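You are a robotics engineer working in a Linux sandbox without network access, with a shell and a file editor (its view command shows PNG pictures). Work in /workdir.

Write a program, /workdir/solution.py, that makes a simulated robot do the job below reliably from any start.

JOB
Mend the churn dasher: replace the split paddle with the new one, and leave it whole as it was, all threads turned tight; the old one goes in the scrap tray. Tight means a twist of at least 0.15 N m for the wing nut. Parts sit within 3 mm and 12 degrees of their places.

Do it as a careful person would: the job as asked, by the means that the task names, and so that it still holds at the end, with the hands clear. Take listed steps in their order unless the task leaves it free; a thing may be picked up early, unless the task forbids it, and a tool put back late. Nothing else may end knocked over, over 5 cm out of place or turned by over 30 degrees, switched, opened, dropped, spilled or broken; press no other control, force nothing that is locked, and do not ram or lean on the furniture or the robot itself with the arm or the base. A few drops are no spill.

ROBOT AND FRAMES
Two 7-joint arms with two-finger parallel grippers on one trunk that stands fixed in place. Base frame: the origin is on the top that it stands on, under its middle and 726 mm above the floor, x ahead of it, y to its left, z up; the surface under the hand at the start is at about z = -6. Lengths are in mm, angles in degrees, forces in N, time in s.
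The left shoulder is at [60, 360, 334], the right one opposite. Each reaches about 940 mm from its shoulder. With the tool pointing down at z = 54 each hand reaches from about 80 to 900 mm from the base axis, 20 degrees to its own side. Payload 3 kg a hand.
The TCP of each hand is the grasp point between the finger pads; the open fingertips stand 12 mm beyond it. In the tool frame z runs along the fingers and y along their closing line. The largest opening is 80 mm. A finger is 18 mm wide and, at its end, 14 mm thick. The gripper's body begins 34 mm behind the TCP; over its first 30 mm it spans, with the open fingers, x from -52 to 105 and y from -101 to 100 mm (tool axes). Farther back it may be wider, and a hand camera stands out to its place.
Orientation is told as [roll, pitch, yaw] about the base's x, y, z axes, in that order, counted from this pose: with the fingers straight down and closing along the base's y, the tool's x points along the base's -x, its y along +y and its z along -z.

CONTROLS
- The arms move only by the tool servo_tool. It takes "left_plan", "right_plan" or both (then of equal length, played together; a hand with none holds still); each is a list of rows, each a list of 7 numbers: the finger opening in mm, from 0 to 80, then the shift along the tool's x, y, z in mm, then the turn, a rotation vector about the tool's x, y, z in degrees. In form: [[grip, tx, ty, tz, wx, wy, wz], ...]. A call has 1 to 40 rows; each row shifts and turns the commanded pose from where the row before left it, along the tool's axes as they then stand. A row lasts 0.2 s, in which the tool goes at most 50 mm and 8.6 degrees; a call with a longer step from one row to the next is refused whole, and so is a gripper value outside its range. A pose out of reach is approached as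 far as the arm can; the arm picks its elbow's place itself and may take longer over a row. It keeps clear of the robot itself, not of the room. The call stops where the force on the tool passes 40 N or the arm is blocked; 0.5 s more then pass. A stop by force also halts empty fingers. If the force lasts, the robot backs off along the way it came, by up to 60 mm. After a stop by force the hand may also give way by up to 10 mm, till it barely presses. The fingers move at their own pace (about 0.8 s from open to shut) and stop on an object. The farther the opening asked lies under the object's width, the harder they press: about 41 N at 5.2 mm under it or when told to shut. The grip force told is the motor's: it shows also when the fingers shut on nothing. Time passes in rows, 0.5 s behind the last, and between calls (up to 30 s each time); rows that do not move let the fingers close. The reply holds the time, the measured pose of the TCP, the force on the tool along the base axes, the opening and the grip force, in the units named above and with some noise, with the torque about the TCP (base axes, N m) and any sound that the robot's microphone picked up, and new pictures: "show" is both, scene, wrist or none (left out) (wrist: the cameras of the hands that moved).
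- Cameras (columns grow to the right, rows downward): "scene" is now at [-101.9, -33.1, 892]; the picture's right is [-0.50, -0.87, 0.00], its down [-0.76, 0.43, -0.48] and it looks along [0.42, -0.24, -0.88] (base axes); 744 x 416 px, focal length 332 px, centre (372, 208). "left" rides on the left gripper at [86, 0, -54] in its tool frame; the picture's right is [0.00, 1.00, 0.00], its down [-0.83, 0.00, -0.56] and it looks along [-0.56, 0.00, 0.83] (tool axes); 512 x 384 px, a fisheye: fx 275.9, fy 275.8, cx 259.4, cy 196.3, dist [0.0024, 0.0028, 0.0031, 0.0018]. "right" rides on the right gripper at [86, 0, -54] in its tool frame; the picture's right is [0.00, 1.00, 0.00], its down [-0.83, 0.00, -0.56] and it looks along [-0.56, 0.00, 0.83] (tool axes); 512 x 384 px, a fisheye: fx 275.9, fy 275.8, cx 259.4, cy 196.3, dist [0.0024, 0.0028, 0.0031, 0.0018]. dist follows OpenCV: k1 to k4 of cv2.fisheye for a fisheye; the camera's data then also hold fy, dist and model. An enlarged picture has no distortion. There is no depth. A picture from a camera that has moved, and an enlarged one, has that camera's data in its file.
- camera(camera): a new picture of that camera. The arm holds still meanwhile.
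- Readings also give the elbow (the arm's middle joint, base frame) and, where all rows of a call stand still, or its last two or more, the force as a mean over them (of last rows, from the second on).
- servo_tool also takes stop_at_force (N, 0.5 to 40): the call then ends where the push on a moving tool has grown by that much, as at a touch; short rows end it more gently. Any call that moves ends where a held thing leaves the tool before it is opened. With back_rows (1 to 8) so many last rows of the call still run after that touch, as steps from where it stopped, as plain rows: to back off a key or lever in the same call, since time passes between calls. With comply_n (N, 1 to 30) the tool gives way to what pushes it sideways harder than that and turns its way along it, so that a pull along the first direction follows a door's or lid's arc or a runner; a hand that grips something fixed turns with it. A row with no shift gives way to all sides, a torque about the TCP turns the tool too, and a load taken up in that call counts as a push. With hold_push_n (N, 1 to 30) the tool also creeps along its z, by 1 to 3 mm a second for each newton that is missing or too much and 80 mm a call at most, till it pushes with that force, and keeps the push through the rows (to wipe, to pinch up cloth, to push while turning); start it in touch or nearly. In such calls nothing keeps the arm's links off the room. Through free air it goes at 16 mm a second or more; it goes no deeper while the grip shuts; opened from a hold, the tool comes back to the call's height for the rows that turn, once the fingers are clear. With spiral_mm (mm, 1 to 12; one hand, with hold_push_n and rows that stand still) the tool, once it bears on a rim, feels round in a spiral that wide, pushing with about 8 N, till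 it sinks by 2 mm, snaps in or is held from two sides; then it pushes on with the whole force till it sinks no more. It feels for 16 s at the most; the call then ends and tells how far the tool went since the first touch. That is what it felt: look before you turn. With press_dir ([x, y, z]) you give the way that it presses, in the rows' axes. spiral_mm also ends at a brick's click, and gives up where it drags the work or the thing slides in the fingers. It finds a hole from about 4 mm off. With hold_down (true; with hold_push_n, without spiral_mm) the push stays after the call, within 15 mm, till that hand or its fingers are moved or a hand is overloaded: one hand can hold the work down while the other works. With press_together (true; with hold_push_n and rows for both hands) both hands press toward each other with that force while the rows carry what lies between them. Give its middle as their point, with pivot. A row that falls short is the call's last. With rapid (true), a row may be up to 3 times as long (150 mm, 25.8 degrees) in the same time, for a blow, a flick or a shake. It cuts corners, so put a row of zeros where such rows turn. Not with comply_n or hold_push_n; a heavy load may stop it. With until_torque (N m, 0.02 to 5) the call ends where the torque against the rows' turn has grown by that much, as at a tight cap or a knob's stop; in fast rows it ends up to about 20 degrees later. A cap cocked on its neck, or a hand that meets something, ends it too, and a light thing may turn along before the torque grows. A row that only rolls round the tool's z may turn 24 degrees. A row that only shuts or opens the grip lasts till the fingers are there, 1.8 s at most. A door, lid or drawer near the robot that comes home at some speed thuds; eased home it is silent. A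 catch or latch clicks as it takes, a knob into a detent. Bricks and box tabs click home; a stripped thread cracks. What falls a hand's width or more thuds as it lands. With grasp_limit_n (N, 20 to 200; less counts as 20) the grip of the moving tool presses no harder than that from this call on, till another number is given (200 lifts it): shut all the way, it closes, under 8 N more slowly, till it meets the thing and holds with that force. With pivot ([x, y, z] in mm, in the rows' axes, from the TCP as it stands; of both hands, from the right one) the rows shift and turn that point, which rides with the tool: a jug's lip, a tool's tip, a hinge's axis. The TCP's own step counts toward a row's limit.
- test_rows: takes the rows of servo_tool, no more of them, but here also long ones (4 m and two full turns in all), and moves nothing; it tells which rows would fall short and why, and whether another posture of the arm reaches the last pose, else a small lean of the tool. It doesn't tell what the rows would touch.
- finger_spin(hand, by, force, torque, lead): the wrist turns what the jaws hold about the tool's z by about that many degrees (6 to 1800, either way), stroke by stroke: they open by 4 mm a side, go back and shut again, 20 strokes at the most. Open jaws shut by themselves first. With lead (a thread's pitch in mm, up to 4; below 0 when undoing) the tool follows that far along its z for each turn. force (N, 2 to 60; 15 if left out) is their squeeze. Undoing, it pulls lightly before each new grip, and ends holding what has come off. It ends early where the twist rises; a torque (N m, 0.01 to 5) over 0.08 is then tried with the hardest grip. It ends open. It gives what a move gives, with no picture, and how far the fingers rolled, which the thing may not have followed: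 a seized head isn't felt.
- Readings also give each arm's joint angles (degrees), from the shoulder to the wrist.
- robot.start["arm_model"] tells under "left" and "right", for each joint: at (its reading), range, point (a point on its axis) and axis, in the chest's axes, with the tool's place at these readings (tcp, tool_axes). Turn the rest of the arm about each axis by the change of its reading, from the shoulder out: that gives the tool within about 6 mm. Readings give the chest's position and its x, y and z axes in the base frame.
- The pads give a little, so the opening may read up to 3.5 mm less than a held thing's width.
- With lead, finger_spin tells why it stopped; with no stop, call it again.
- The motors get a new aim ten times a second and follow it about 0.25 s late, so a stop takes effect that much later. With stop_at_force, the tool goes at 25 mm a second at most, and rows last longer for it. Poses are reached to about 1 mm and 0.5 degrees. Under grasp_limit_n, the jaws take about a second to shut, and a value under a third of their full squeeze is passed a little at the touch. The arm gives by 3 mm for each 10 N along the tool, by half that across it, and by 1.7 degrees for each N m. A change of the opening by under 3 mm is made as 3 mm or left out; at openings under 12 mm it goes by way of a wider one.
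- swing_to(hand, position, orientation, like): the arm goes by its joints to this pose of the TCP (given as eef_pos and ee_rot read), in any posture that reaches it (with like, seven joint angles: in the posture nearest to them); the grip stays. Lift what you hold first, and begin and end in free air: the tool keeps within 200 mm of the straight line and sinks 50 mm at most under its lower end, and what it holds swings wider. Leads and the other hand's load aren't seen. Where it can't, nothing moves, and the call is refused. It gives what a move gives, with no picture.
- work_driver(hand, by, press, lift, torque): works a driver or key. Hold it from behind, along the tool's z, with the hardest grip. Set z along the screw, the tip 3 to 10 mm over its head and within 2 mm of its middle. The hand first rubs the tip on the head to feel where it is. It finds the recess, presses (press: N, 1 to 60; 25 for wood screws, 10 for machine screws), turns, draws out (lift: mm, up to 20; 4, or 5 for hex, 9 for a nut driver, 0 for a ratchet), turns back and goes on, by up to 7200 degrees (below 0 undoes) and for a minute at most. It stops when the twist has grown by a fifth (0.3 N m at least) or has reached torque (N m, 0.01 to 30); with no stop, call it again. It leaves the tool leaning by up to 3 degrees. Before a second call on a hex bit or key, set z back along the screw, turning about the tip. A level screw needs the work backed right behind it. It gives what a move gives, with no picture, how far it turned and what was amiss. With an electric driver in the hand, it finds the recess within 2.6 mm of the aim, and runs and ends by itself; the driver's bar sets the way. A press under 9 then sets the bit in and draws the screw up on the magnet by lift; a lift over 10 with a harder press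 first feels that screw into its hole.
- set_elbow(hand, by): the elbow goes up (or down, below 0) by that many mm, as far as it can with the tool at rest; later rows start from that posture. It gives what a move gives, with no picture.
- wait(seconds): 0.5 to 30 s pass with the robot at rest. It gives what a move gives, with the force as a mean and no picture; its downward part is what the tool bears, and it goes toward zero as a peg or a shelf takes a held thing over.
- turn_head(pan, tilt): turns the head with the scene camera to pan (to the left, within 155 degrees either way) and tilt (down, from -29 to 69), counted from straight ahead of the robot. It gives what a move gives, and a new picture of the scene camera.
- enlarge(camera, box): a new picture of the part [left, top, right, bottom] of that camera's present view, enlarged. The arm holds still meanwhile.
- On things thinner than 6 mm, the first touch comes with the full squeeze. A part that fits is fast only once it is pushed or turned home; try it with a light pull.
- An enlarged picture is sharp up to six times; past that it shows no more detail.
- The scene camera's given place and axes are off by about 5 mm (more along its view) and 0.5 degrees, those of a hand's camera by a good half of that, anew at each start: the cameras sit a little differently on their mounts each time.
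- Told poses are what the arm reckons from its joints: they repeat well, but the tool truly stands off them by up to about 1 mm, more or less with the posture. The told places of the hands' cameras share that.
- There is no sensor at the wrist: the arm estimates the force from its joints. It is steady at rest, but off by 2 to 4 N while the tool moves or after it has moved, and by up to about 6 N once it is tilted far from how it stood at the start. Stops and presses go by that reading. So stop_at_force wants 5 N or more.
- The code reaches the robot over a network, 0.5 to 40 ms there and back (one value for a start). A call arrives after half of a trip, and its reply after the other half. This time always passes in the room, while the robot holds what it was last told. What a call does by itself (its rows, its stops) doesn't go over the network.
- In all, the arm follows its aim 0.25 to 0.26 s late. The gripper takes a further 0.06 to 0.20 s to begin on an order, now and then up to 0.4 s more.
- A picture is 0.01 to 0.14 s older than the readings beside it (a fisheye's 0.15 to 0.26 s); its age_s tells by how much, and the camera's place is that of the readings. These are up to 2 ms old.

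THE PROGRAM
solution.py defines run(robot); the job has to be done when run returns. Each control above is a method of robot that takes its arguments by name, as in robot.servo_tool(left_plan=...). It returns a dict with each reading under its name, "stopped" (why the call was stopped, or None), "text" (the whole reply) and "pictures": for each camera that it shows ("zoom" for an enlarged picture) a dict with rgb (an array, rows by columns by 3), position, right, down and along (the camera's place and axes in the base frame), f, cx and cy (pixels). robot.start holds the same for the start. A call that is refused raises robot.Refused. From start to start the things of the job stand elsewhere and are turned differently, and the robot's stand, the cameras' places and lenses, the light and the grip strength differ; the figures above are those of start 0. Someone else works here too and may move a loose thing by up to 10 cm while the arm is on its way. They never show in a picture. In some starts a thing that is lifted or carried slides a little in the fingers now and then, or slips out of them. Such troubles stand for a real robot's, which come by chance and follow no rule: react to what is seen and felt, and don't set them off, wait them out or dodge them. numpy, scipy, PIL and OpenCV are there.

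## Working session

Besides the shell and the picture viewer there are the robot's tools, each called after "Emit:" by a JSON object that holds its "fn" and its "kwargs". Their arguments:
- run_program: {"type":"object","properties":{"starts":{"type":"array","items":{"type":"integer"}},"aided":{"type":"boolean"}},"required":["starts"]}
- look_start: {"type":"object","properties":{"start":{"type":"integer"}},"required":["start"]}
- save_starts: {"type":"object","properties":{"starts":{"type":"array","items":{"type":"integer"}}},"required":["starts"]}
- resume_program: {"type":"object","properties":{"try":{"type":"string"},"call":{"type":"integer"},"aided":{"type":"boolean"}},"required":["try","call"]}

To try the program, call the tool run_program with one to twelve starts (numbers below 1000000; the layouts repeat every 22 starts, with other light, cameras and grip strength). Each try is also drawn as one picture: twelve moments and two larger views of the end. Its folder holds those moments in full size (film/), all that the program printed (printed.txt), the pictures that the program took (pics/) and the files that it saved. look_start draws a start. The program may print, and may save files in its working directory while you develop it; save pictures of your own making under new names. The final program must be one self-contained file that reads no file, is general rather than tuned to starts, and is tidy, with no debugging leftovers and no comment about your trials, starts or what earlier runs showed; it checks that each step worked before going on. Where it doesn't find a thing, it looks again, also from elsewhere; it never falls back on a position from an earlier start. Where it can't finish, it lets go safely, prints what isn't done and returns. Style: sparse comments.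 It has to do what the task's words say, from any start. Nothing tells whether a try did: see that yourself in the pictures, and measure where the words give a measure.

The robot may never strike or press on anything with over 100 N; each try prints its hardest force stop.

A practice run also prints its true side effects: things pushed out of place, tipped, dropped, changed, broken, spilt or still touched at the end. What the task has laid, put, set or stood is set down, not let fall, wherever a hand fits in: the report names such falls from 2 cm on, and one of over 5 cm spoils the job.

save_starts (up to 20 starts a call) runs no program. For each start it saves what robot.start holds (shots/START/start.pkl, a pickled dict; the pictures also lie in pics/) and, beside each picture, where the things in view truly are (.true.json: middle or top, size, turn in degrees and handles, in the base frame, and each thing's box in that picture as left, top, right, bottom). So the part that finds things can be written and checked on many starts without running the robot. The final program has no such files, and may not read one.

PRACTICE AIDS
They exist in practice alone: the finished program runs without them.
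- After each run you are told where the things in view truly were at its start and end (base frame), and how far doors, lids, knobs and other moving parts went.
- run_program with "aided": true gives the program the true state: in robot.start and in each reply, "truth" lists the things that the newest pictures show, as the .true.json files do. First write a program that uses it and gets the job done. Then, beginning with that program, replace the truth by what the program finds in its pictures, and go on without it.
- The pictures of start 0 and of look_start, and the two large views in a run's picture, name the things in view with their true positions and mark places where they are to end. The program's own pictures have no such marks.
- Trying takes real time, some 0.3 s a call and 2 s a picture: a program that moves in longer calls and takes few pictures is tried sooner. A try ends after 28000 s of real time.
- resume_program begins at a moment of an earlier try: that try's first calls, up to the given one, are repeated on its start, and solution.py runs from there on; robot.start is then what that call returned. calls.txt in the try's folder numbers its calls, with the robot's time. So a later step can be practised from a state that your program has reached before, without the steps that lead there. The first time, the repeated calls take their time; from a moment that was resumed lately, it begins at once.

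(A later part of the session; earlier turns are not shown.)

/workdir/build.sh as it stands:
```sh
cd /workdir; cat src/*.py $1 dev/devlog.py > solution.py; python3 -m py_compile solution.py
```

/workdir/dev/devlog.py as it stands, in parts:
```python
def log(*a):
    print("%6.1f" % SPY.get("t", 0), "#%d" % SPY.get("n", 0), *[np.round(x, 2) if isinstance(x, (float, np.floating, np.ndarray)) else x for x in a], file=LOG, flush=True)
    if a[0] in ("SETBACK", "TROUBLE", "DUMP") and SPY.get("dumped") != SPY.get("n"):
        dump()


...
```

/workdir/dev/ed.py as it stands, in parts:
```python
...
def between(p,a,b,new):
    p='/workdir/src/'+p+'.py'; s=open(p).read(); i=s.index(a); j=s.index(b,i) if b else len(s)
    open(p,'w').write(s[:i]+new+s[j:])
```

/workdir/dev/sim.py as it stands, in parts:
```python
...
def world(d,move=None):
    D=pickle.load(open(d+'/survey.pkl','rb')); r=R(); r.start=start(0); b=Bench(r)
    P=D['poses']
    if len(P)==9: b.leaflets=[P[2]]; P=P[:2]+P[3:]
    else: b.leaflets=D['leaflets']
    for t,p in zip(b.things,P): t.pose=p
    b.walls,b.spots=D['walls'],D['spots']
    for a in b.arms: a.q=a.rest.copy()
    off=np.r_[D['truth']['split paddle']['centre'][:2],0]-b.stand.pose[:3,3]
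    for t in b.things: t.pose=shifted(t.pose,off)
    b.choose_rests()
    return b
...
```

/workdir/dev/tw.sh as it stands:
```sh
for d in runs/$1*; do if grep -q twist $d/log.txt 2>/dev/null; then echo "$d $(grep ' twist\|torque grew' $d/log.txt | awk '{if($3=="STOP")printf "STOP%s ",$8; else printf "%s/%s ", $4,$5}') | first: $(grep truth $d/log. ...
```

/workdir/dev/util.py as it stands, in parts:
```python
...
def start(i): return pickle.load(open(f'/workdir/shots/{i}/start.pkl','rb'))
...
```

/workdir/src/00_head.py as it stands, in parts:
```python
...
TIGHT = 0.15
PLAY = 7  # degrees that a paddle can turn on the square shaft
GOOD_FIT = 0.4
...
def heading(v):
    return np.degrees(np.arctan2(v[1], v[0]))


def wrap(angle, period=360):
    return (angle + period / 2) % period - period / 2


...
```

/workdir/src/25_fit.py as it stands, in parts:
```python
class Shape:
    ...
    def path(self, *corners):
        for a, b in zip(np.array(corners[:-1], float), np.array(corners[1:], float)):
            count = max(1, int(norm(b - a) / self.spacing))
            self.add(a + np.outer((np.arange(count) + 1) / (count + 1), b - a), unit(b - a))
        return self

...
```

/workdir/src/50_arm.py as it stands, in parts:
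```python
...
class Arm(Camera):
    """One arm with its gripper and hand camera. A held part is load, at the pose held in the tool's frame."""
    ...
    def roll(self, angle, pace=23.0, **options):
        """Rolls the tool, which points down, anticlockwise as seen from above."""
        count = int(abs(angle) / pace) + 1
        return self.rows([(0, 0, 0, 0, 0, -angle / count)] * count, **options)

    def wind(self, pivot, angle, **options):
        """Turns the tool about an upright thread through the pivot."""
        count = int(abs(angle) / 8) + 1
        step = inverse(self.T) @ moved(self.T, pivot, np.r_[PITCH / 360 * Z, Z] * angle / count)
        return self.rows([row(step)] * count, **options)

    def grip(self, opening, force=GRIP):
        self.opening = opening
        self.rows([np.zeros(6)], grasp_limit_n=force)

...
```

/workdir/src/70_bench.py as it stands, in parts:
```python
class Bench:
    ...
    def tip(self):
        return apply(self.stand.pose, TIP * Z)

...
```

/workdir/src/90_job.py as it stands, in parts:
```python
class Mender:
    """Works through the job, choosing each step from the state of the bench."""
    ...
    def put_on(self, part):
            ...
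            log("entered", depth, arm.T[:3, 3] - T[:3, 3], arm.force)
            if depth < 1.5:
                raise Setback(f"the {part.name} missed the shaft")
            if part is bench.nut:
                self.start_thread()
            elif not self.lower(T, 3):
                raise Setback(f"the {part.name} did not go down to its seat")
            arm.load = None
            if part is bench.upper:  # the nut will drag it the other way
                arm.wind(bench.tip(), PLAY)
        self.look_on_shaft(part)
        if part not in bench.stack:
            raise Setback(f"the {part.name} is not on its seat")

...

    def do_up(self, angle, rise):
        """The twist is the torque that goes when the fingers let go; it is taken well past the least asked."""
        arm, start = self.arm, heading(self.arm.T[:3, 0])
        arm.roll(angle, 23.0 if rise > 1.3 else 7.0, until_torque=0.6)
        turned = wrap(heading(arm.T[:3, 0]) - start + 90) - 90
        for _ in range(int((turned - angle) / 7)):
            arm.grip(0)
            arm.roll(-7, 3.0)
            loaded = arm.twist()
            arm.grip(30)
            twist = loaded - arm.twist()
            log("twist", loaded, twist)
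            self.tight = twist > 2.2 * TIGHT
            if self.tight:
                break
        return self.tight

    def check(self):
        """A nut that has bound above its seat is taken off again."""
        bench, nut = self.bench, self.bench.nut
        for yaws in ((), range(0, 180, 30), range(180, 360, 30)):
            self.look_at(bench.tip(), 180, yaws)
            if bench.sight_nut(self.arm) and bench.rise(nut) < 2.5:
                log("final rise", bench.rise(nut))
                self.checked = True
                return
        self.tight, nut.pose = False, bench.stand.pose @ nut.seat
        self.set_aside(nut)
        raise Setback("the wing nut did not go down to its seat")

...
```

```bash
cd /workdir && sed -i "s/    b.walls,b.spots=D\['walls'\],D\['spots'\]/    b.walls,b.spots=D['walls'],D['spots']; b.spots[:,2]=np.maximum(b.spots[:,2],0)\/40/" dev/sim.py; cat dev/e22.py; ls -d runs/03[5-9]* runs/040*; cat runs/036*/log.txt | cut -c1-160 | tail -70; sed -n 1,85p src/30_shapes.py
```

```text
def run(robot):
    s=robot.start
    log([k for k in s])
    a=Arm.__new__(Arm); a.name='right'; T=a.told_pose(s)
    row=lambda v:[50.,*map(float,T[:3,:3].T@v),0,0,0]
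    r=robot.servo_tool(right_plan=[[50,0,0,0,0,0,20.]]*3); T=a.told_pose(r)
    def probe(tag):
        out=[]
        for dz in (0,-25):
            for sgn in (1,-1):
                t=robot.test_rows(right_plan=[row(dz*Z)]+[[50,0,0,0,0,0,5.*sgn]]*39)['text']
                out.append(t[t.find('(row'):][:40] if '(row' in t else 'ok')
        log(tag,r['left_joint angles'][:2],r.get("right_joints allow a turn about the tool's z of"),out)
    probe('now')
    l=Arm.__new__(Arm); l.name='left'
    for d in (-8,16,8,8,8,8):
        TL=l.told_pose(r); step=inverse(TL)@moved(TL,np.array([60,360,334.]),np.r_[0,0,0,0,0,d/4])
        r=robot.servo_tool(left_plan=[[80.,*map(float,step[:3,3]),*map(float,rotvec(step[:3,:3]))]]*4)
        probe(d)
runs/035_start21
runs/036_start28
runs/037_start11
runs/038_start140
runs/039_start140
 636.4 #16 4 -63.8 0.1 [ 0.06 -3.  ] [-135, 165, -45, -145, -42] 14.2
 638.4 #19 5 -79.1 0.11 [ 0.11 -3.6 ] [-135, 165, -45, -145, -57] 14.2
 640.3 #22 6 -93.9 0.05 [ 0.04 -4.1 ] [-135, 165, -45, -145, -72] 14.2
 642.3 #25 7 -108.9 0.05 [ 0.01 -3.8 ] [-135, 165, -45, -145, -87] 14.2
 644.2 #28 8 -123.7 0.17 [ 0.1 -5. ] [-135, 165, -46, -146, -101] 14.2
 646.2 #31 9 -138.7 0.33 [ 0.26 -3.8 ] [-135, 164, -46, -146, -115] 14.5
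 648.2 #34 10 -153.5 0.5 [ 0.35 -4.6 ] [-135, 164, -47, -147, -128] 14.5
 653.2 #40 11 -158.6 0.26 [ 0.2  -4.08] [-136, 164, -47, -148, -131] 14.5
 658.1 #46 12 -163.5 0.38 [ 0.29 -4.18] [-136, 163, -48, -149, -134] 14.9
 663.1 #52 13 -168.5 0.24 [ 0.09 -3.7 ] [-136, 163, -49, -151, -139] 14.9
 669.0 #58 open [0.18 0.27] [-136, 163, -49, -151, -139]
 678.5 #66 14 6.4 0.25 [ 0.12 -0.1 ] [-136, 162, -50, -152, -144] 14.9
 683.5 #72 15 1.5 0.17 [ 0.04 -0.75] [-136, 162, -50, -153, -148] 14.9
 688.5 #78 16 -3.4 0.19 [ 0.06 -0.45] [-137, 161, -52, -155, -153] 14.9
 693.4 #84 17 -8.1 0.18 [ 0.06 -1.02] [-137, 161, -53, -157, -158] 14.9
 698.4 #90 18 -13.1 0.38 [ 0.23 -1.38] [-137, 160, -54, -159, -163] 14.9
 703.4 #96 19 -18.2 0.54 [ 0.34 -0.65] [-137, 159, -54, -160, -168] 14.9
 708.3 #102 20 -23.2 0.46 [ 0.31 -0.8 ] [-138, 159, -55, -162, -172] 14.9
 713.3 #108 21 -28.0 0.59 [0.5  0.57] [-138, 158, -56, -164, -177] 15.2
 718.3 #114 22 -32.9 0.76 [ 0.61 -0.15] [-138, 158, -56, -166, 178] 15.2
 723.2 #120 23 -37.8 0.63 [0.43 0.45] [-138, 158, -57, -167, 174] 15.2
 728.2 #126 24 -42.7 0.67 [0.44 0.2 ] [-138, 157, -58, -169, 169] 15.2
 733.2 #132 25 -47.6 0.76 [0.53 0.5 ] [-139, 157, -58, -171, 164] 15.2
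 738.1 #138 26 -52.7 0.84 [ 0.58 -0.25] [-139, 157, -58, -173, 159] 15.5
 743.1 #144 27 -57.6 0.98 [0.66 1.88] [-139, 156, -59, -175, 154] 15.5
 748.1 #150 28 -62.3 0.95 [0.66 1.4 ] [-139, 156, -59, -176, 150] 15.5
 753.1 #156 29 -67.2 1.08 [0.72 1.12] [-139, 156, -60, -178, 145] 15.5
 758.0 #162 30 -72.2 0.97 [0.59 0.12] [-139, 155, -60, -180, 140] 15.8
 763.6 #168 31 -77.6 0.78 [ 0.68 -1.45] [-139, 155, -60, 179, 137] 16.5
 768.5 #174 32 -82.2 1.12 [ 0.8  -1.25] [-139, 155, -61, 177, 133] 17.2
 774.3 #180 33 -87.6 0.75 [ 0.68 -1.23] [-139, 155, -61, 175, 129] 17.5
 779.3 #186 34 -92.0 1.15 [ 0.73 -1.45] [-140, 155, -61, 173, 125] 18.2
 784.8 #192 35 -97.2 0.91 [ 0.75 -0.25] [-139, 155, -61, 172, 121] 18.5
 789.7 #198 36 -101.8 1.26 [ 0.85 -1.2 ] [-140, 154, -61, 170, 117] 19.1
 795.2 #204 37 -107.4 0.94 [ 0.8 -1.4] [-140, 154, -61, 168, 112] 19.5
 800.2 #210 38 -111.7 1.22 [ 0.76 -1.12] [-140, 154, -62, 167, 108] 20.1
 805.7 #216 39 -117.4 1.05 [ 0.84 -1.6 ] [-140, 154, -62, 165, 104] 20.5
 810.7 #222 40 -121.6 1.2 [ 0.76 -2.02] [-140, 154, -62, 164, 100] 20.8
 816.2 #228 41 -127.1 0.99 [ 0.78 -1.42] [-140, 154, -62, 162, 96] 21.4
 821.1 #234 42 -131.4 1.42 [ 0.88 -0.68] [-140, 154, -62, 161, 91] 21.8
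 826.1 #240 43 -136.2 1.39 [ 0.84 -1.32] [-140, 154, -62, 159, 87] 21.8
 831.6 #246 44 -141.9 1.13 [ 0.83 -0.57] [-140, 154, -62, 158, 82] 22.1
 836.7 #252 45 -146.4 1.27 [ 0.91 -0.35] [-140, 154, -62, 156, 78] 22.4
 841.7 #258 open [ 0.   -0.12] [-140, 154, -62, 157, 78]
 862.2 #260 later [-140, 154, -62, 157, 78]
 868.8 #267 0 -142.9 0.6 [ 0.69 -0.15] [-139, 156, -60, 158, 78] 19.5
 874.3 #273 1 -137.8 0.49 [0.6 1.1] [-139, 157, -59, 159, 77] 16.5
 879.8 #279 2 -133.7 0.16 [0.21 1.52] [-138, 158, -57, 159, 77] 14.9
 885.3 #285 3 -128.9 0.22 [0.26 0.45] [-138, 159, -56, 160, 77] 14.5
 890.2 #291 4 -124.0 -0.05 [0.05 0.95] [-137, 160, -55, 161, 78] 14.5
 895.2 #297 5 -119.4 -0.03 [0.08 0.95] [-137, 161, -54, 163, 80] 14.5
 900.2 #303 6 -114.1 -0.19 [-0.05  1.  ] [-136, 162, -53, 164, 81] 14.9
 905.1 #309 7 -109.2 0.08 [ 0.14 -0.38] [-136, 162, -52, 164, 82] 14.9
 910.1 #315 8 -104.0 -0.05 [0.01 0.7 ] [-136, 163, -52, 165, 82] 15.2
 915.1 #321 9 -99.0 -0.02 [0.02 1.27] [-136, 163, -52, 165, 82] 15.2
 920.0 #327 10 -93.9 0.01 [0.13 0.77] [-136, 163, -51, 165, 82] 15.2
 925.0 #333 11 -88.9 0.19 [0.31 0.8 ] [-136, 163, -51, 165, 82] 14.9
 930.0 #339 12 -83.8 0.25 [0.32 1.05] [-136, 163, -51, 165, 82] 14.9
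 935.0 #345 13 -78.8 0.18 [ 0.25 -0.2 ] [-136, 163, -51, 165, 82] 14.5
 939.9 #351 14 -74.2 -0.02 [ 0.08 -0.6 ] [-136, 163, -51, 165, 82] 14.5
 944.9 #357 15 -69.5 -0.04 [ 0.06 -0.45] [-135, 164, -51, 166, 83] 14.5
 949.8 #363 16 -64.5 -0.26 [-0.05  0.15] [-135, 165, -49, 168, 85] 14.9
 954.8 #369 17 -60.0 -0.43 [-0.04 -1.42] [-134, 167, -46, 171, 90] 15.2
 959.8 #375 18 -55.1 -0.44 [-0.01 -2.22] [-133, 170, -43, 175, 95] 15.2
 964.8 #381 19 -50.0 -0.31 [ 0.1  -2.08] [-131, 173, -40, 179, 100] 15.2
 969.8 #387 20 -45.0 -0.47 [-0.09 -0.7 ] [-130, 175, -37, -178, 104] 15.5
 974.8 #393 21 -40.3 -0.45 [-0.01  0.32] [-129, 177, -35, -175, 109] 15.2
 979.7 #399 22 -35.2 -0.5 [-0.04  0.57] [-129, 179, -33, -172, 114] 15.5
 984.7 #405 23 -30.5 -0.57 [-0.19 -1.23] [-129, 180, -31, -169, 118] 15.5
 984.7 #405 cpu 2.28
def finger_shape(opening):
    shape = Shape(spacing=0.8)
    outlines = [((8.7, 9.35, -5), (8.7, 9.35, 7)), ((8.7, 14.25, -5), (8.7, 14.2, 7)),
                ((6.5, 1, 11.45), (6.5, 12, 11.75)), ((-8.7, 0.5, -5.3), (-8.7, 7, -5.45)),
                ((-8, -0.4, -5.7), (-3, -0.4, -5.7)), ((-8, 7.95, -5.7), (8, 7.95, -5.7)),
                ((9, 17.6, -9), (10, 23.95, -20))]
    for side in (1, -1):
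        for outline in outlines:
            shape.path(*[(x, side * (opening / 2 + y), z) for x, y, z in outline])
    return shape.join(Shape(spacing=3).path((17.4, -24, -35), (17.4, 24, -35)))


def hand_solids(opening):
    solids = [block((-19, 19), (-102, 102), (-95, -34))]
    for side in (1, -1):
        for x, y, z in ((9.5, (0.2, 15), (-7, 12.5)), (10, (7, 21), (-17, -5)), (11, (10, 26), (-35, -15))):
            solids.append(block((-x, x), side * (opening / 2 + np.array(y)), z))
    return solids


def paddle_shape():
    shape = Shape([block((-46, 46), (-4, 4), (0, 36)), block((-9.9, 9.9), (-9.9, 9.9), (0, 36))], 2.0)
    quarter = [(0, 9.9), (9.9, 9.9), (9.9, 4), (46, 4), (46, 0)]
    for sx in (1, -1):
        for sy in (1, -1):
            for z in (0, 36):
                shape.path(*[(sx * x, sy * y, z) for x, y in quarter])
                shape.join(Shape(spacing=1).path((0, sy * 4.45, z), (sx * 4.45, sy * 4.45, z), (sx * 4.45, 0, z)))
                shape.join(Shape(spacing=1).path((sx * 46, 0, z), (sx * 46, sy * 4, z)))
            for x, y in quarter[1::2]:
                shape.path((sx * x, sy * y, 0), (sx * x, sy * y, 36))
            shape.circle(5, 4, frame((sx * 29, 0, 18), turn(X, 90 * sy)))
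    return shape


def ring_shape(radius, bore, height, bevel=0.6):
    shape = Shape([drum(radius - bevel, (0, height)), drum(radius, (bevel, height - bevel))])
    for face, edge in ((0, bevel), (height, height - bevel)):
        shape.circle(radius, edge).circle(radius - bevel, face).circle(bore + bevel, face)
    return shape.barrel(radius, bevel, height - bevel)


def nut_shape():
    shape = ring_shape(8.0, 3.35, 12)
    for sx in (1, -1):
        for y in (1.5, -1.5):
            for line in (((8.3, 3.3), (18.3, 9.8)), ((14.8, 19.1), (7.6, 12.4))):
                shape.path(*[(sx * x, y, z) for x, z in line])
        shape.path((sx * 19.1, 0, 11.5), (sx * 19.1, 0, 17.5))
        shape.solids.append(block((-7, 6.5), (-1.5, 1.5), (-3.4, 3.4), frame((sx * 12, 0, 11.3), turn(Y, -39 * sx))))
    return shape


def tip_shape():
    shape = Shape([drum(2.8, (161, TIP - 1.7)), drum(2, (161, TIP))], 0.5)
    return shape.circle(2, TIP).circle(3, TIP - 1.7).barrel(2.85, 165, TIP - 2)


def shaft_shape():
    shape = Shape([block((-4, 4), (-4, 4), (80, 161.4))]).join(tip_shape())
    for x in (4, -4):
        for y in (4, -4):
            shape.join(Shape(spacing=3).path((x, y, 82), (x, y, 161)))
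    return shape


def stand_shape():
    shape = Shape([block((-86, 86), (-50, 50), (0, 13)), block((-108, 108), (-16, 16), (0, 13)), drum(56, (0, 69)),
                   block((0, 137), (-24, 24), (10, 54)), drum(11, (69, 80))], 5.0)
    return shape.circle(55, 70).circle(52.5, 70).join(shaft_shape())


def tray_shape():
    shape = Shape([block((-80, 80), (-55, 55), (0, 4))], 4.0)
    for side in (1, -1):
        for x, y in ((80, 55), (77, 52)):
            shape.path((side * x, -42, 35), (side * x, 42, 35)).path((-67, side * y, 35), (67, side * y, 35))
        shape.solids += [block((side * 77, side * 80), (-55, 55), (0, 35)),
                         block((-80, 80), (side * 52, side * 55), (0, 35))]
    return shape


BOARD = frame((0, -95, 0), turn(X, 61))
LEAFLET = [block((-225, 225), (-10, 315), (-25, 15), BOARD), block((-225, 225), (-95, 110), (0, 15)),
           block((-225, 225), (30, 110), (0, 240))]ls: cannot access 'runs/040*': No such file or directory
```

```bash
cd /workdir/dev && cat t33.py; python3 t33.py; cd ..; sh dev/tw.sh 041
```

```text
import re,glob,numpy as np
for d in sorted(glob.glob('runs/0[34]*_start*/log.txt')):
    L=open(d).read().splitlines()
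    if not any(' twist' in l for l in L): continue
    def tr(l): return {('upper' if n=='paddle' and z>125 else 'lower' if n=='paddle' and z>80 else n):(y,x,yy,z) for n,x,yy,z,y in [(m[0],float(m[1]),float(m[2]),float(m[3]),float(m[4])) for m in re.findall(r'(\w+)(?: \w+)? \[([-\d.]+), ([-\d.]+), ([-\d.]+)\] ([-\d.]+);',l.split('truth')[1])]}
    T=[(i,tr(l)) for i,l in enumerate(L) if 'truth' in l]
    i0=[i for i,l in enumerate(L) if 'at nut' in l][0]; i1=[i for i,l in enumerate(L) if 'plan brass' in l][0]; i2=[i for i,l in enumerate(L) if ' twist' in l]
    a=[t for i,t in T if i<i0][-1]; b=[t for i,t in T if i>i1][0]; c=[t for i,t in T if i<i2[0]][-1]; e=T[-1][1] if T[-1][0]>i2[-1] else None
    w=lambda x:int((x+180)%360-180)
    nuts=[float(re.findall(r'[-\d.]+',l.split('[')[1])[2]) for l in L if re.search(r'#\d+ nut 0',l)]
    n0=sum('at nut' in l for l in L[:i1]); n1=sum('at nut' in l for l in L[i1:])
    print(d[5:-8],'undo',[w(b[k][0]-a[k][0]) for k in('upper','brass')],'do',e and [w(e[k][0]-c[k][0]) for k in('lower','spacer','upper','brass') if k in e and k in c],'nutz',nuts[0],nuts[-2:],'strokes',n0,n1,'nut yaw',e and w(e['wing'][0]-a['wing'][0]),[l.split()[-1] for l in L if ' twist' in l][::10])
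runs/041_start121 STOP15 0.32/0.18 0.17/0.22 0.24/0.27 0.23/0.27 0.54/0.58  | first: 2.0 last: 8 8 8 8 8 8 8 8 8 8 8 8 -9 
runs/041_start14 STOP4 0.35/0.25 0.34/0.32 0.45/0.36  | first: -42.0 last: -36 -36 -36 -36 -36 -36 -36 -36 -36 -36 -36 -36 -52 
runs/041_start140 STOP14 0.51/0.4  | first: 2.0 last: 8 8 8 8 8 8 8 8 8 8 8 8 8 7 
runs/041_start16 STOP16 0.25/0.16 0.17/0.24 0.21/0.2 0.12/0.24 0.31/0.17 0.19/0.34  | first: 3.0 last: 8 8 8 8 8 8 8 8 8 8 8 8 8 -8 
runs/041_start162 STOP7 0.47/0.45  | first: 2.0 last: 7 7 7 7 7 7 7 7 7 7 7 7 7 
runs/041_start19 STOP18 0.34/0.14 0.41/0.19 0.26/0.19 0.2/0.22 0.31/0.25 0.46/0.29 0.54/0.5  | first: -3.0 last: 3 3 3 3 3 3 3 3 3 3 3 3 -15 
runs/041_start7 STOP8 0.21/0.26 0.23/0.33 0.26/0.24 0.41/0.38  | first: -3.0 last: 3 3 3 3 3 3 3 3 3 3 3 3 -14 
```

```bash
cd /workdir && python3 dev/t33.py; for s in 140 162 19; do grep -v "truth\|swing" runs/041_start$s/log.txt | tail -22 | cut -c1-190; echo; done
```

```text
030_start1 undo [0, 0] do [-1, 0, 0, -1] nutz 173.26 [178.97, 173.45] strokes 13 12 nut yaw -39 ['0.55']
030_start3 undo [0, 0] do [0, -1, -1, 0] nutz 173.58 [178.69, 173.13] strokes 13 12 nut yaw -130 ['0.43']
031_start10 undo [0, 0] do [-1, -1, 0, 0] nutz 173.24 [178.47, 173.75] strokes 13 12 nut yaw 84 ['0.37']
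031_start2 undo [0, 1] do [-3, -6, -10, -14] nutz 173.69 [173.01, 173.33] strokes 13 14 nut yaw 117 ['0.26']
031_start4 undo [0, 0] do [0, 0, 0, 0] nutz 173.29 [178.43, 172.86] strokes 13 12 nut yaw -59 ['0.36']
031_start5 undo [1, 1] do [-3, -7, -10, -15] nutz 173.33 [171.77, 171.79] strokes 13 15 nut yaw 170 ['0.29']
031_start8 undo [0, 0] do [-1, 0, -1, 0] nutz 173.67 [178.46, 172.85] strokes 13 12 nut yaw -119 ['0.33']
031_start9 undo [0, 1] do [-2, -6, -8, -13] nutz 173.08 [178.2, 172.7] strokes 13 13 nut yaw 99 ['0.31']
032_start18 undo [0, 0] do [-2, -6, -9, -14] nutz 173.74 [178.68, 173.27] strokes 13 12 nut yaw 72 ['0.21']
034_start107 undo [1, 1] do [-3, -7, -12, -18] nutz 173.48 [179.27, 173.75] strokes 13 13 nut yaw 60 ['0.22']
034_start11 undo [1, 1] do [-3, -7, -10, -18] nutz 173.53 [178.74, 173.13] strokes 13 12 nut yaw -162 ['0.12']
034_start122 undo [0, 0] do [-2, -6, -9, -14] nutz 173.5 [178.58, 173.74] strokes 13 12 nut yaw -139 ['0.19']
034_start21 undo [0, 0] do [-3, -6, -10, -16] nutz 173.29 [178.7, 173.13] strokes 13 12 nut yaw 71 ['0.17']
034_start28 undo [0, 1] do [-3, -7, -10, -16] nutz 173.55 [178.17, 172.69] strokes 13 13 nut yaw -51 ['0.23']
041_start121 undo [1, 1] do [-5, -12, -17, -24] nutz 173.62 [179.83, 173.98] strokes 13 12 nut yaw 177 ['0.18']
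041_start14 undo [0, 1] do [-4, -11, -16, -21] nutz 173.5 [178.52, 172.69] strokes 14 13 nut yaw 112 ['0.25']
041_start140 undo [0, 0] do [0, 0, -1, -1] nutz 173.68 [178.6, 172.88] strokes 13 12 nut yaw -64 ['0.4']
041_start16 undo [0, 0] do [-4, -10, -16, -23] nutz 173.25 [179.59, 174.09] strokes 13 12 nut yaw 156 ['0.16']
041_start162 undo [0, 0] do [-1, 0, 0, -1] nutz 173.85 [179.78, 174.72] strokes 13 12 nut yaw -74 ['0.45']
041_start19 undo [1, 1] do [-5, -12, -18, -28] nutz 173.83 [179.73, 173.6] strokes 13 12 nut yaw 174 ['0.14']
041_start7 undo [0, 0] do [-5, -12, -17, -23] nutz 173.49 [177.81, 172.19] strokes 13 13 nut yaw 77 ['0.26']
 775.8 #473 gripped 15.4 [ 0.5   0.07 -0.08]
 784.0 #477 at nut 2.84 [-0.6  -0.23 -0.28]
 785.3 #478 gripped 15.4 [ 0.4  -0.13  0.02]
 791.8 #481 at nut 2.34 [-0.8  -0.03  0.12]
 792.9 #482 gripped 15.4 [0.5  0.07 0.52]
 798.8 #485 at nut 1.84 [-0.5  -0.03  0.82]
 800.1 #486 gripped 15.4 [0.5  0.07 0.62]
 806.7 #490 at nut 1.34 [0.8  0.27 0.12]
 808.0 #491 gripped 15.4 [ 0.5   0.27 -0.18]
 813.4 #494 at nut 0.84 [0.2  0.47 0.02]
 814.6 #495 gripped 15.4 [0.5  0.47 0.12]
 823.6 #498 at nut 0.34 [-0.1   0.17  0.12]
 824.9 #499 gripped 15.4 [0.4  0.37 0.42]
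 834.7 #503 at nut 0.0 [ 0.1   0.37 -0.64]
 836.0 #504 gripped 15.4 [ 0.5   0.37 -0.74]
 839.4 #505 STOP servo_tool stopped in row 14 (right hand): the torque grew by the amount asked; the commanded pose is now the measured one
 852.6 #518 twist 0.51 0.4
 856.3 #522 shaft 0.41 [242.15 413.53  -2.62] -88.85 3
 856.3 #522 tip 0.0 [0. 0. 0.]
 856.3 #522 nut 0.63 [ -0.27   0.08 172.88] 27.37
 856.3 #522 final rise -0.62
 862.5 #525 cpu 87.91

 698.7 #443 gripped 14.3 [ 0.56  0.29 -0.6 ]
 704.4 #446 at nut 3.87 [-0.04 -0.01  0.1 ]
 707.3 #447 gripped 14.3 [ 0.06 -0.11  0.  ]
 714.5 #451 at nut 3.37 [-0.54  0.49 -0.6 ]
 716.5 #452 gripped 14.3 [-0.04 -0.01 -0.7 ]
 723.3 #455 at nut 2.87 [-0.04  0.19 -0.2 ]
 726.0 #456 gripped 14.3 [-0.04 -0.01 -0.5 ]
 732.2 #459 at nut 2.37 [-0.14 -0.01  0.7 ]
 734.5 #460 gripped 14.3 [-0.14 -0.11  0.6 ]
 740.5 #464 at nut 1.87 [-0.14  0.59 -0.8 ]
 742.3 #465 gripped 14.3 [ 0.36  0.19 -0.8 ]
 749.1 #469 at nut 1.37 [ 0.26 -0.61 -0.2 ]
 751.0 #470 gripped 14.3 [-1.14 -0.61  0.5 ]
 756.4 #473 at nut 0.87 [ 0.46 -0.81 -0.1 ]
 758.3 #474 gripped 14.3 [-0.24 -0.11  0.8 ]
 760.5 #475 STOP servo_tool stopped in row 7 (right hand): the torque grew by the amount asked; the commanded pose is now the measured one
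 773.3 #488 twist 0.47 0.45
 776.9 #492 shaft 0.38 [242.24 414.25  -2.94] -88.87 3
 776.9 #492 tip 0.0 [0. 0. 0.]
 776.9 #492 nut 0.67 [  0.67  -0.11 174.72] 16.5
 776.9 #492 final rise 1.22
 782.9 #495 cpu 78.94

 631.9 #415 gripped 15.1 [ 0.62 -0.68  0.62]
 638.2 #419 at nut 2.32 [ 0.12 -0.18 -0.08]
 640.1 #420 gripped 15.1 [ 0.62 -0.58 -0.08]
 645.6 #423 at nut 1.82 [-0.08  0.42  0.62]
 647.3 #424 gripped 15.1 [ 0.72 -0.78  0.32]
 653.5 #428 at nut 1.32 [0.02 0.12 0.02]
 655.2 #429 gripped 15.1 [ 0.42 -0.78  0.02]
 661.3 #433 at nut 0.82 [0.72 0.02 0.52]
 663.3 #434 gripped 15.1 [ 1.02 -0.28  0.32]
 668.9 #435 STOP servo_tool stopped in row 18 (right hand): the torque grew by the amount asked; the commanded pose is now the measured one
 682.1 #448 twist 0.34 0.14
 695.9 #461 twist 0.41 0.19
 709.6 #474 twist 0.26 0.19
 723.4 #487 twist 0.2 0.22
 737.4 #500 twist 0.31 0.25
 751.2 #513 twist 0.46 0.29
 765.1 #526 twist 0.54 0.5
 768.6 #530 shaft 0.21 [266.74 168.65  -4.74] -90.11 3
 768.6 #530 tip 0.0 [0. 0. 0.]
 768.6 #530 nut 0.69 [  0.84  -0.19 173.6 ] 80.83
 768.6 #530 final rise 0.1
 773.7 #532 cpu 53.07
```

```bash
cd /workdir && cat dev/e21.py; sed -n 468,480p runs/041_start162/calls.txt; sed -n 430,438p runs/041_start19/calls.txt; head -5 runs/036*/log.txt
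```

```text
def run(robot):
    H='left'
    def rows(r,**k): return robot.servo_tool(**{H+'_plan':r},**k)
    def mom(n=4): return np.mean([np.r_[(r:=robot.wait(seconds=0.5))[H+'_moment'][2],r[H+'_force'][2]] for _ in range(n)],0)
    def tr():
        r=robot.camera(camera=H)
        return [int(t['yaw']) for t in r['truth'] if t.get('centre',[0,0,0])[2]>60 and t['name']!='leaflet']
    c0=tr()[3]; done=0; fine=False
    for k in range(70):
        step=5 if fine else 15
        if done+step>181:
            rows([[50,0,0,0,0,0,0.]]); log('open',mom(),tr()); rows([[50,0,0,0,0,0,-22.5]]*8); rows([[0,0,0,0,0,0,0.]]); done-=180
        r=rows([[0,0,0,0,0,0,step/2]]*2); done+=step; m=mom(4 if fine else 1); t=tr(); fine=fine or abs(t[3]-c0)>1
        log(k,r[H+'_ee_rot'][2],r[H+'_moment'][2],m,t,r[H+'_grip_width'])
        if m[0]>0.9: break
    rows([[30,0,0,0,0,0,0.]]); log('open',mom(),tr()); robot.wait(seconds=20); log('later',tr())
    rows([[0,0,0,0,0,0,0.]])
    for k in range(min(24,int(done/5)+8)):
        r=rows([[0,0,0,0,0,0,-2.5]]*2)
        log(k,r[H+'_ee_rot'][2],r[H+'_moment'][2],mom(),tr(),r[H+'_grip_width'])
468 751.0 s servo_tool
469 753.2 s servo_tool
470 754.3 s servo_tool
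471 756.4 s servo_tool
472 758.3 s servo_tool
473 760.5 s servo_tool
474 761.2 s servo_tool
475 762.4 s servo_tool
476 763.4 s wait
477 764.4 s wait
478 765.4 s wait
479 766.4 s wait
480 767.4 s wait
430 657.3 s servo_tool
431 658.5 s servo_tool
432 660.6 s servo_tool
433 661.3 s servo_tool
434 663.3 s servo_tool
435 668.9 s servo_tool
436 669.6 s servo_tool
437 670.7 s servo_tool
438 671.8 s wait
 627.9 #4 0 -4.1 -0.05 [-0.05 -0.5 ] [-135, 165, -45, -145, 17] 22.1
 629.8 #7 1 -18.9 0.09 [ 0.1 -1.4] [-135, 165, -45, -145, 3] 14.2
 632.5 #10 2 -34.0 -0.01 [ 0.  -0.7] [-135, 165, -45, -145, -12] 14.2
 634.5 #13 3 -48.8 0.12 [ 0.12 -4.1 ] [-135, 165, -45, -145, -27] 14.2
 636.4 #16 4 -63.8 0.1 [ 0.06 -3.  ] [-135, 165, -45, -145, -42] 14.2
```

```bash
cd /workdir && cat > dev/e24.py <<'E'


def run(robot):
    H='right'
    def rows(r,**k): return robot.servo_tool(**{H+'_plan':r},**k)
    def mom(n=4): return np.mean([np.r_[(r:=robot.wait(seconds=0.5))[H+'_moment'][2],r[H+'_force'][2]] for _ in range(n)],0)
    def tr():
        r=robot.camera(camera=H)
        return [int(t['yaw']) for t in r['truth'] if t.get('centre',[0,0,0])[2]>60 and t['name']!='leaflet']
    log(tr()); done=0
    for k in range(40):
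        step=10
        if done+step>181:
            rows([[50,0,0,0,0,0,0.]]); log('open',mom(),tr()); rows([[50,0,0,0,0,0,-22.5]]*8); rows([[0,0,0,0,0,0,0.]]); done-=180
        r=rows([[0,0,0,0,0,0,step]]); done+=step
        log(k,r[H+'_ee_rot'][2],r[H+'_moment'][2],r[H+'_force'][2],tr(),r[H+'_grip_width'])
        if r[H+'_moment'][2]>1.0: break
    log('hold',mom(1),mom(1),mom(1),tr())
    rows([[30,0,0,0,0,0,0.]]); log('open',mom(),tr())
    rows([[0,0,0,0,0,0,0.]])
    log('hold',mom(1),mom(1),mom(1),tr())
    for k in range(16):
        r=rows([[0,0,0,0,0,0,-10]])
        log(k,r[H+'_ee_rot'][2],r[H+'_moment'][2],r[H+'_force'][2],tr(),r[H+'_grip_width'])
E
sh build.sh dev/e24.py
```

```text
(no output)
```

Emit:
{"fn": "resume_program", "kwargs": {"try": "041_start162", "call": 472, "aided": true}}

```text
start 162: the program ran to its end; ended at 790 s after 64 calls; force stops 0; side effects: dash nut is still touched; picture: runs/043_start162/film.png
truly, at the start (base frame, mm): paddle middle [363.0, 231.0, 16.0], turned -111.0 degrees; spacer middle [242.0, 414.0, 121.0], turned -88.0 degrees; paddle middle [242.0, 414.0, 146.0], turned 2.0 degrees; brass collar middle [242.0, 414.0, 168.0], turned -88.0 degrees; wing nut middle [242.0, 414.0, 182.0], turned -88.0 degrees; split paddle middle [242.0, 414.0, 96.0], turned -88.0 degrees; dash scrap top [216.0, -168.0, 2.0], turned -76.0 degrees; leaflet middle [560.0, 235.0, 131.0], turned -75.0 degrees
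truly, at the end (base frame, mm): paddle middle [242.0, 414.0, 96.0], turned -89.0 degrees; spacer middle [243.0, 413.0, 121.0], turned 177.0 degrees; paddle middle [242.0, 414.0, 146.0], turned 7.0 degrees; brass collar middle [242.0, 413.0, 168.0], turned -96.0 degrees; wing nut middle [242.0, 414.0, 182.0], turned -93.0 degrees; split paddle middle [211.0, -151.0, 20.0], turned -75.0 degrees; dash scrap top [216.0, -168.0, 2.0], turned -76.0 degrees; leaflet middle [560.0, 235.0, 131.0], turned -75.0 degrees
```

Emit:
{"fn": "resume_program", "kwargs": {"try": "041_start19", "call": 434, "aided": true}}

```text
start 19: the program ran to its end; ended at 703 s after 84 calls; force stops 0; side effects: dash nut is still touched; picture: runs/044_start19/film.png
truly, at the start (base frame, mm): paddle middle [84.0, -81.0, 14.0], turned 107.0 degrees; spacer middle [267.0, 168.0, 119.0], turned -93.0 degrees; paddle middle [267.0, 168.0, 144.0], turned -3.0 degrees; brass collar middle [267.0, 168.0, 166.0], turned -93.0 degrees; wing nut middle [267.0, 168.0, 180.0], turned -93.0 degrees; split paddle middle [267.0, 168.0, 94.0], turned -93.0 degrees; dash scrap top [260.0, -420.0, 0.0], turned -128.0 degrees; leaflet middle [597.0, 29.0, 129.0], turned -96.0 degrees
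truly, at the end (base frame, mm): paddle middle [267.0, 168.0, 94.0], turned 87.0 degrees; spacer middle [267.0, 168.0, 119.0], turned -34.0 degrees; paddle middle [267.0, 168.0, 144.0], turned 2.0 degrees; brass collar middle [267.0, 167.0, 166.0], turned -104.0 degrees; wing nut middle [267.0, 168.0, 180.0], turned 159.0 degrees; split paddle middle [262.0, -421.0, 18.0], turned -161.0 degrees; dash scrap top [261.0, -420.0, 0.0], turned -128.0 degrees; leaflet middle [597.0, 29.0, 129.0], turned -96.0 degrees
```

```bash
cd /workdir && cat runs/043*/log.txt runs/044*/log.txt | cut -c1-130
```

```text
   0.0 #1 [-89, 177, 7, -96, -150]
 760.5 #3 0 -155.0 0.1 0.6 [-89, 177, 7, -96, -150] 15.1
 761.2 #5 1 -165.0 0.05 1.1 [-89, 177, 7, -96, -150] 14.7
 762.1 #7 2 -174.7 0.21 0.2 [-89, 177, 7, -96, -150] 14.3
 762.9 #9 3 176.1 0.7 0.1 [-89, 177, 7, -96, -152] 14.9
 763.6 #11 4 166.5 0.65 -0.1 [-89, 177, 7, -96, -161] 15.1
 764.3 #13 5 156.7 0.93 0.3 [-89, 177, 7, -96, -170] 15.1
 765.0 #15 6 146.8 0.99 1.4 [-89, 177, 7, -96, -179] 15.3
 765.8 #17 7 137.1 1.28 0.7 [-89, 176, 7, -96, 171] 15.5
 768.8 #21 hold [1.06 1.1 ] [0.9 0.6] [0.82 0.8 ] [-89, 176, 7, -96, 170]
 773.7 #27 open [ 0.22 -0.1 ] [-89, 176, 7, -96, 169]
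 778.2 #32 hold [ 0.55 -0.3 ] [ 0.55 -0.2 ] [ 0.55 -0.1 ] [-89, 176, 7, -96, 169]
 779.5 #34 0 145.3 0.01 -0.2 [-89, 176, 7, -96, 169] 14.3
 780.2 #36 1 154.6 -0.29 -0.6 [-89, 176, 7, -96, 169] 14.5
 780.9 #38 2 164.8 -0.16 0.6 [-89, 176, 7, -96, 169] 14.9
 781.6 #40 3 175.0 -0.04 1.5 [-89, 176, 7, -96, 169] 14.9
 782.4 #42 4 -174.7 0.13 0.1 [-89, 176, 7, -96, 169] 14.5
 783.1 #44 5 -165.4 -0.16 0.6 [-89, 176, 7, -96, 169] 14.3
 783.8 #46 6 -156.5 -0.89 0.3 [-89, 176, 7, -96, 170] 15.3
 784.5 #48 7 -146.4 -0.72 0.2 [-89, 176, 7, -96, -180] 15.3
 785.3 #50 8 -136.1 -0.8 1.8 [-89, 176, 7, -96, -170] 15.3
 786.0 #52 9 -125.9 -0.5 0.5 [-89, 177, 7, -96, -159] 15.3
 786.7 #54 10 -115.9 -0.59 0.6 [-89, 177, 7, -96, -148] 15.1
 787.4 #56 11 -105.4 -0.41 0.5 [-89, 177, 7, -96, -137] 14.9
 788.2 #58 12 -95.3 -0.06 0.8 [-89, 177, 7, -96, -126] 14.7
 788.9 #60 13 -85.0 -0.22 1.2 [-89, 177, 7, -96, -115] 14.7
 789.6 #62 14 -74.8 0.08 1.0 [-89, 177, 7, -96, -104] 14.5
 790.3 #64 15 -64.8 0.13 0.4 [-89, 177, 7, -96, -93] 14.3
 790.3 #64 cpu 1.03
   0.0 #1 [87, -34, 3, -101, -153]
 664.1 #3 0 -159.0 0.09 0.2 [87, -34, 3, -102, -163] 15.1
 664.9 #5 1 -168.9 0.18 1.0 [87, -34, 3, -102, -172] 15.1
 665.6 #7 2 -179.3 0.16 1.2 [87, -35, 2, -102, -172] 15.0
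 666.4 #9 3 170.6 0.14 -0.4 [87, -35, 2, -102, -172] 14.5
 667.2 #11 4 161.2 0.2 0.3 [87, -35, 2, -103, -176] 14.5
 668.0 #13 5 151.0 0.22 0.4 [87, -35, 2, -103, 175] 14.3
 668.8 #15 6 141.0 0.19 0.6 [87, -35, 1, -104, 166] 14.3
 669.6 #17 7 130.9 0.12 0.2 [87, -35, 1, -105, 157] 14.5
 670.4 #19 8 121.2 0.31 -0.2 [86, -35, 0, -106, 151] 14.6
 671.1 #21 9 111.1 0.5 1.0 [86, -36, 0, -106, 141] 14.6
 671.9 #23 10 101.2 0.4 0.3 [86, -36, -1, -107, 132] 14.8
 672.7 #25 11 91.7 0.37 0.0 [86, -37, -2, -109, 123] 15.0
 673.5 #27 12 81.7 0.7 -0.5 [86, -37, -3, -110, 114] 15.0
 674.3 #29 13 72.0 0.56 1.7 [85, -38, -4, -111, 105] 15.1
 675.0 #31 14 62.0 0.75 1.8 [85, -39, -5, -113, 95] 15.3
 675.8 #33 15 52.0 0.83 0.5 [84, -40, -6, -115, 85] 15.5
 676.6 #35 16 42.4 0.84 2.3 [84, -41, -8, -117, 76] 15.5
 677.4 #37 17 32.6 1.07 -0.5 [83, -42, -9, -118, 67] 15.6
 680.6 #41 hold [ 0.69 -0.3 ] [ 0.59 -0.5 ] [0.52 1.6 ] [83, -44, -11, -121, 64]
 685.7 #47 open [ 0.18 -0.28] [83, -44, -11, -121, 64]
 690.2 #52 hold [0.53 1.6 ] [0.46 2.7 ] [0.48 0.  ] [83, -44, -11, -121, 63]
 691.0 #54 0 40.6 0.06 0.3 [83, -44, -11, -121, 63] 14.5
 691.8 #56 1 50.7 0.23 0.0 [83, -43, -10, -120, 64] 14.6
 692.6 #58 2 60.8 -0.1 0.2 [83, -43, -10, -120, 64] 15.1
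 693.4 #60 3 70.6 0.0 -0.2 [83, -43, -10, -120, 65] 15.1
 694.1 #62 4 81.1 0.26 0.1 [83, -43, -10, -120, 65] 14.5
 694.9 #64 5 90.6 -0.05 -0.6 [83, -43, -10, -119, 65] 14.5
 695.7 #66 6 99.8 -0.53 2.2 [84, -42, -9, -118, 66] 15.5
 696.5 #68 7 109.5 -0.67 -0.1 [84, -40, -7, -116, 76] 15.5
 697.3 #70 8 119.7 -0.42 -0.5 [85, -39, -5, -114, 86] 15.5
 698.1 #72 9 129.7 -0.46 -0.4 [85, -38, -4, -112, 96] 15.5
 698.9 #74 10 139.9 -0.4 2.1 [86, -37, -3, -111, 107] 15.5
 699.7 #76 11 150.0 -0.39 -0.9 [86, -36, -1, -109, 117] 15.5
 700.4 #78 12 160.0 -0.27 1.6 [86, -36, 0, -108, 127] 15.3
 701.2 #80 13 170.4 -0.25 0.3 [87, -35, 0, -106, 138] 15.1
 702.0 #82 14 -179.6 -0.12 1.4 [87, -35, 1, -105, 149] 15.1
 702.8 #84 15 -169.4 -0.13 0.0 [87, -34, 2, -104, 159] 15.0
 702.8 #84 cpu 1.35
```

```bash
cd /workdir && python3 - <<'E'
import sys; sys.path.insert(0,'dev'); from ed import *
between('90_job','    def do_up(self','    def check(self','''    def do_up(self, angle, rise):
        """A stroke that stops is proved by a short push: the twist is the torque that goes when the fingers open."""
        arm, end = self.arm, heading(self.arm.T[:3, 0]) + angle
        while arm.roll(angle, 23.0 if rise > 2 else 10.0, until_torque=3 * TIGHT):
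            log("stop", arm.moment[2], wrap(end - heading(arm.T[:3, 0]) + 90) - 90)
            if abs(wrap(end - heading(arm.T[:3, 0]))) < 8:
                break
            loaded = []
            for _ in range(2):
                arm.roll(-5)
                loaded.append(arm.moment[2])
            arm.grip(30)
            twist = np.mean(loaded) - arm.twist()
            log("twist", loaded, twist)
            self.tight = twist > 2 * TIGHT
            if self.tight:
                break
            arm.grip(0)
            angle = wrap(end - heading(arm.T[:3, 0]) + 90) - 90
        return self.tight

''')
sub('00_head',('PLAY = 7  # degrees that a paddle can turn on the square shaft','DRAG = 4  # degrees that the nut takes the upper paddle along as it comes tight'))
sub('70_bench',('[PLAY]','[DRAG]'))
sub('90_job',('''            if part is bench.upper:  # the nut will drag it the other way
                arm.wind(bench.tip(), PLAY)''','''            if part is bench.upper:
                arm.wind(bench.tip(), DRAG)'''))
E
cat > dev/e25.py <<'E'


def run(robot):
    H='right'
    robot.start["pictures"]={H: robot.camera(camera=H)["pictures"][H]}
    m=Mender.__new__(Mender); m.arm=arm=Arm(robot,H); m.tight=False; arm.opening=0
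    def tr():
        r=robot.camera(camera=H)
        return [int(t['yaw']) for t in r['truth'] if t.get('centre',[0,0,0])[2]>60 and t['name']!='leaflet']
    log(tr())
    first=FIRST
    while not m.do_up(-first,0):
        arm.grip(50); arm.roll(180); arm.grip(0); first=180; log('stroke',tr())
    log(tr())
    arm.grip(0)
    for k in range(14):
        arm.roll(10)
        log(k,arm.moment[2],tr())
    arm.grip(50); log(arm.twist())
FIRST=180
E
sh build.sh dev/e25.py
```

```text
(no output)
```

Emit:
{"fn": "resume_program", "kwargs": {"try": "041_start162", "call": 472, "aided": true}}

```text
start 162: the program crashed; ended at 782 s after 40 calls; force stops 0; side effects: dash nut is still touched; picture: runs/045_start162/film.png
truly, at the start (base frame, mm): paddle middle [363.0, 231.0, 16.0], turned -111.0 degrees; spacer middle [242.0, 414.0, 121.0], turned -88.0 degrees; paddle middle [242.0, 414.0, 146.0], turned 2.0 degrees; brass collar middle [242.0, 414.0, 168.0], turned -88.0 degrees; wing nut middle [242.0, 414.0, 182.0], turned -88.0 degrees; split paddle middle [242.0, 414.0, 96.0], turned -88.0 degrees; dash scrap top [216.0, -168.0, 2.0], turned -76.0 degrees; leaflet middle [560.0, 235.0, 131.0], turned -75.0 degrees
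truly, at the end (base frame, mm): paddle middle [242.0, 414.0, 96.0], turned -89.0 degrees; spacer middle [243.0, 413.0, 121.0], turned 177.0 degrees; paddle middle [242.0, 414.0, 146.0], turned 8.0 degrees; brass collar middle [242.0, 413.0, 168.0], turned -96.0 degrees; wing nut middle [242.0, 414.0, 182.0], turned -81.0 degrees; split paddle middle [211.0, -151.0, 20.0], turned -75.0 degrees; dash scrap top [216.0, -168.0, 2.0], turned -76.0 degrees; leaflet middle [560.0, 235.0, 131.0], turned -75.0 degrees
Traceback (most recent call last):
  File "solution.py", line 1823, in run
    _run(Spy(robot))
    ~~~~^^^^^^^^^^^^
  File "solution.py", line 1759, in run
    arm.roll(10)
    ~~~~~~~~^^^^
  File "solution.py", line 769, in roll
    return self.rows([(0, 0, 0, 0, 0, -angle / count)] * count, **options)
           ~~~~~~~~~^^^^^^^^^^^^^^^^^^^^^^^^^^^^^^^^^^^^^^^^^^^^^^^^^^^^^^
  File "solution.py", line 743, in rows
    stopped = self.read(self.robot.servo_tool(**{self.name + "_plan": plan[first:first + 40]}, **options))
  File "solution.py", line 737, in read
    raise Setback(f"the {self.name} arm fell short")
<run_path>.Setback: the right arm fell short
```

Emit:
{"fn": "resume_program", "kwargs": {"try": "041_start19", "call": 434, "aided": true}}

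```text
start 19: the program ran to its end; ended at 694 s after 47 calls; force stops 0; side effects: none; picture: runs/046_start19/film.png
truly, at the start (base frame, mm): paddle middle [84.0, -81.0, 14.0], turned 107.0 degrees; spacer middle [267.0, 168.0, 119.0], turned -93.0 degrees; paddle middle [267.0, 168.0, 144.0], turned -3.0 degrees; brass collar middle [267.0, 168.0, 166.0], turned -93.0 degrees; wing nut middle [267.0, 168.0, 180.0], turned -93.0 degrees; split paddle middle [267.0, 168.0, 94.0], turned -93.0 degrees; dash scrap top [260.0, -420.0, 0.0], turned -128.0 degrees; leaflet middle [597.0, 29.0, 129.0], turned -96.0 degrees
truly, at the end (base frame, mm): paddle middle [267.0, 168.0, 94.0], turned 87.0 degrees; spacer middle [267.0, 168.0, 119.0], turned -34.0 degrees; paddle middle [267.0, 168.0, 144.0], turned 4.0 degrees; brass collar middle [267.0, 167.0, 166.0], turned -100.0 degrees; wing nut middle [267.0, 168.0, 180.0], turned -157.0 degrees; split paddle middle [262.0, -421.0, 18.0], turned -161.0 degrees; dash scrap top [261.0, -420.0, 0.0], turned -128.0 degrees; leaflet middle [597.0, 29.0, 129.0], turned -96.0 degrees
```

```bash
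cd /workdir && sed -i 's/^FIRST=180/FIRST=110/' dev/e25.py && sh build.sh dev/e25.py
```

```text
(no output)
```

Emit:
{"fn": "resume_program", "kwargs": {"try": "041_start19", "call": 434, "aided": true}}

```text
start 19: the program crashed; ended at 690 s after 31 calls; force stops 0; side effects: dash nut is still touched; picture: runs/047_start19/film.png
truly, at the start (base frame, mm): paddle middle [84.0, -81.0, 14.0], turned 107.0 degrees; spacer middle [267.0, 168.0, 119.0], turned -93.0 degrees; paddle middle [267.0, 168.0, 144.0], turned -3.0 degrees; brass collar middle [267.0, 168.0, 166.0], turned -93.0 degrees; wing nut middle [267.0, 168.0, 180.0], turned -93.0 degrees; split paddle middle [267.0, 168.0, 94.0], turned -93.0 degrees; dash scrap top [260.0, -420.0, 0.0], turned -128.0 degrees; leaflet middle [597.0, 29.0, 129.0], turned -96.0 degrees
truly, at the end (base frame, mm): paddle middle [267.0, 168.0, 94.0], turned 86.0 degrees; spacer middle [267.0, 168.0, 119.0], turned -36.0 degrees; paddle middle [267.0, 168.0, 144.0], turned 0.0 degrees; brass collar middle [267.0, 167.0, 166.0], turned -106.0 degrees; wing nut middle [267.0, 168.0, 180.0], turned 116.0 degrees; split paddle middle [262.0, -421.0, 18.0], turned -161.0 degrees; dash scrap top [261.0, -420.0, 0.0], turned -128.0 degrees; leaflet middle [597.0, 29.0, 129.0], turned -96.0 degrees
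Traceback (most recent call last):
  File "solution.py", line 1823, in run
    _run(Spy(robot))
    ~~~~^^^^^^^^^^^^
  File "solution.py", line 1759, in run
    arm.roll(10)
    ~~~~~~~~^^^^
  File "solution.py", line 769, in roll
    return self.rows([(0, 0, 0, 0, 0, -angle / count)] * count, **options)
           ~~~~~~~~~^^^^^^^^^^^^^^^^^^^^^^^^^^^^^^^^^^^^^^^^^^^^^^^^^^^^^^
  File "solution.py", line 743, in rows
    stopped = self.read(self.robot.servo_tool(**{self.name + "_plan": plan[first:first + 40]}, **options))
  File "solution.py", line 737, in read
    raise Setback(f"the {self.name} arm fell short")
<run_path>.Setback: the right arm fell short
```

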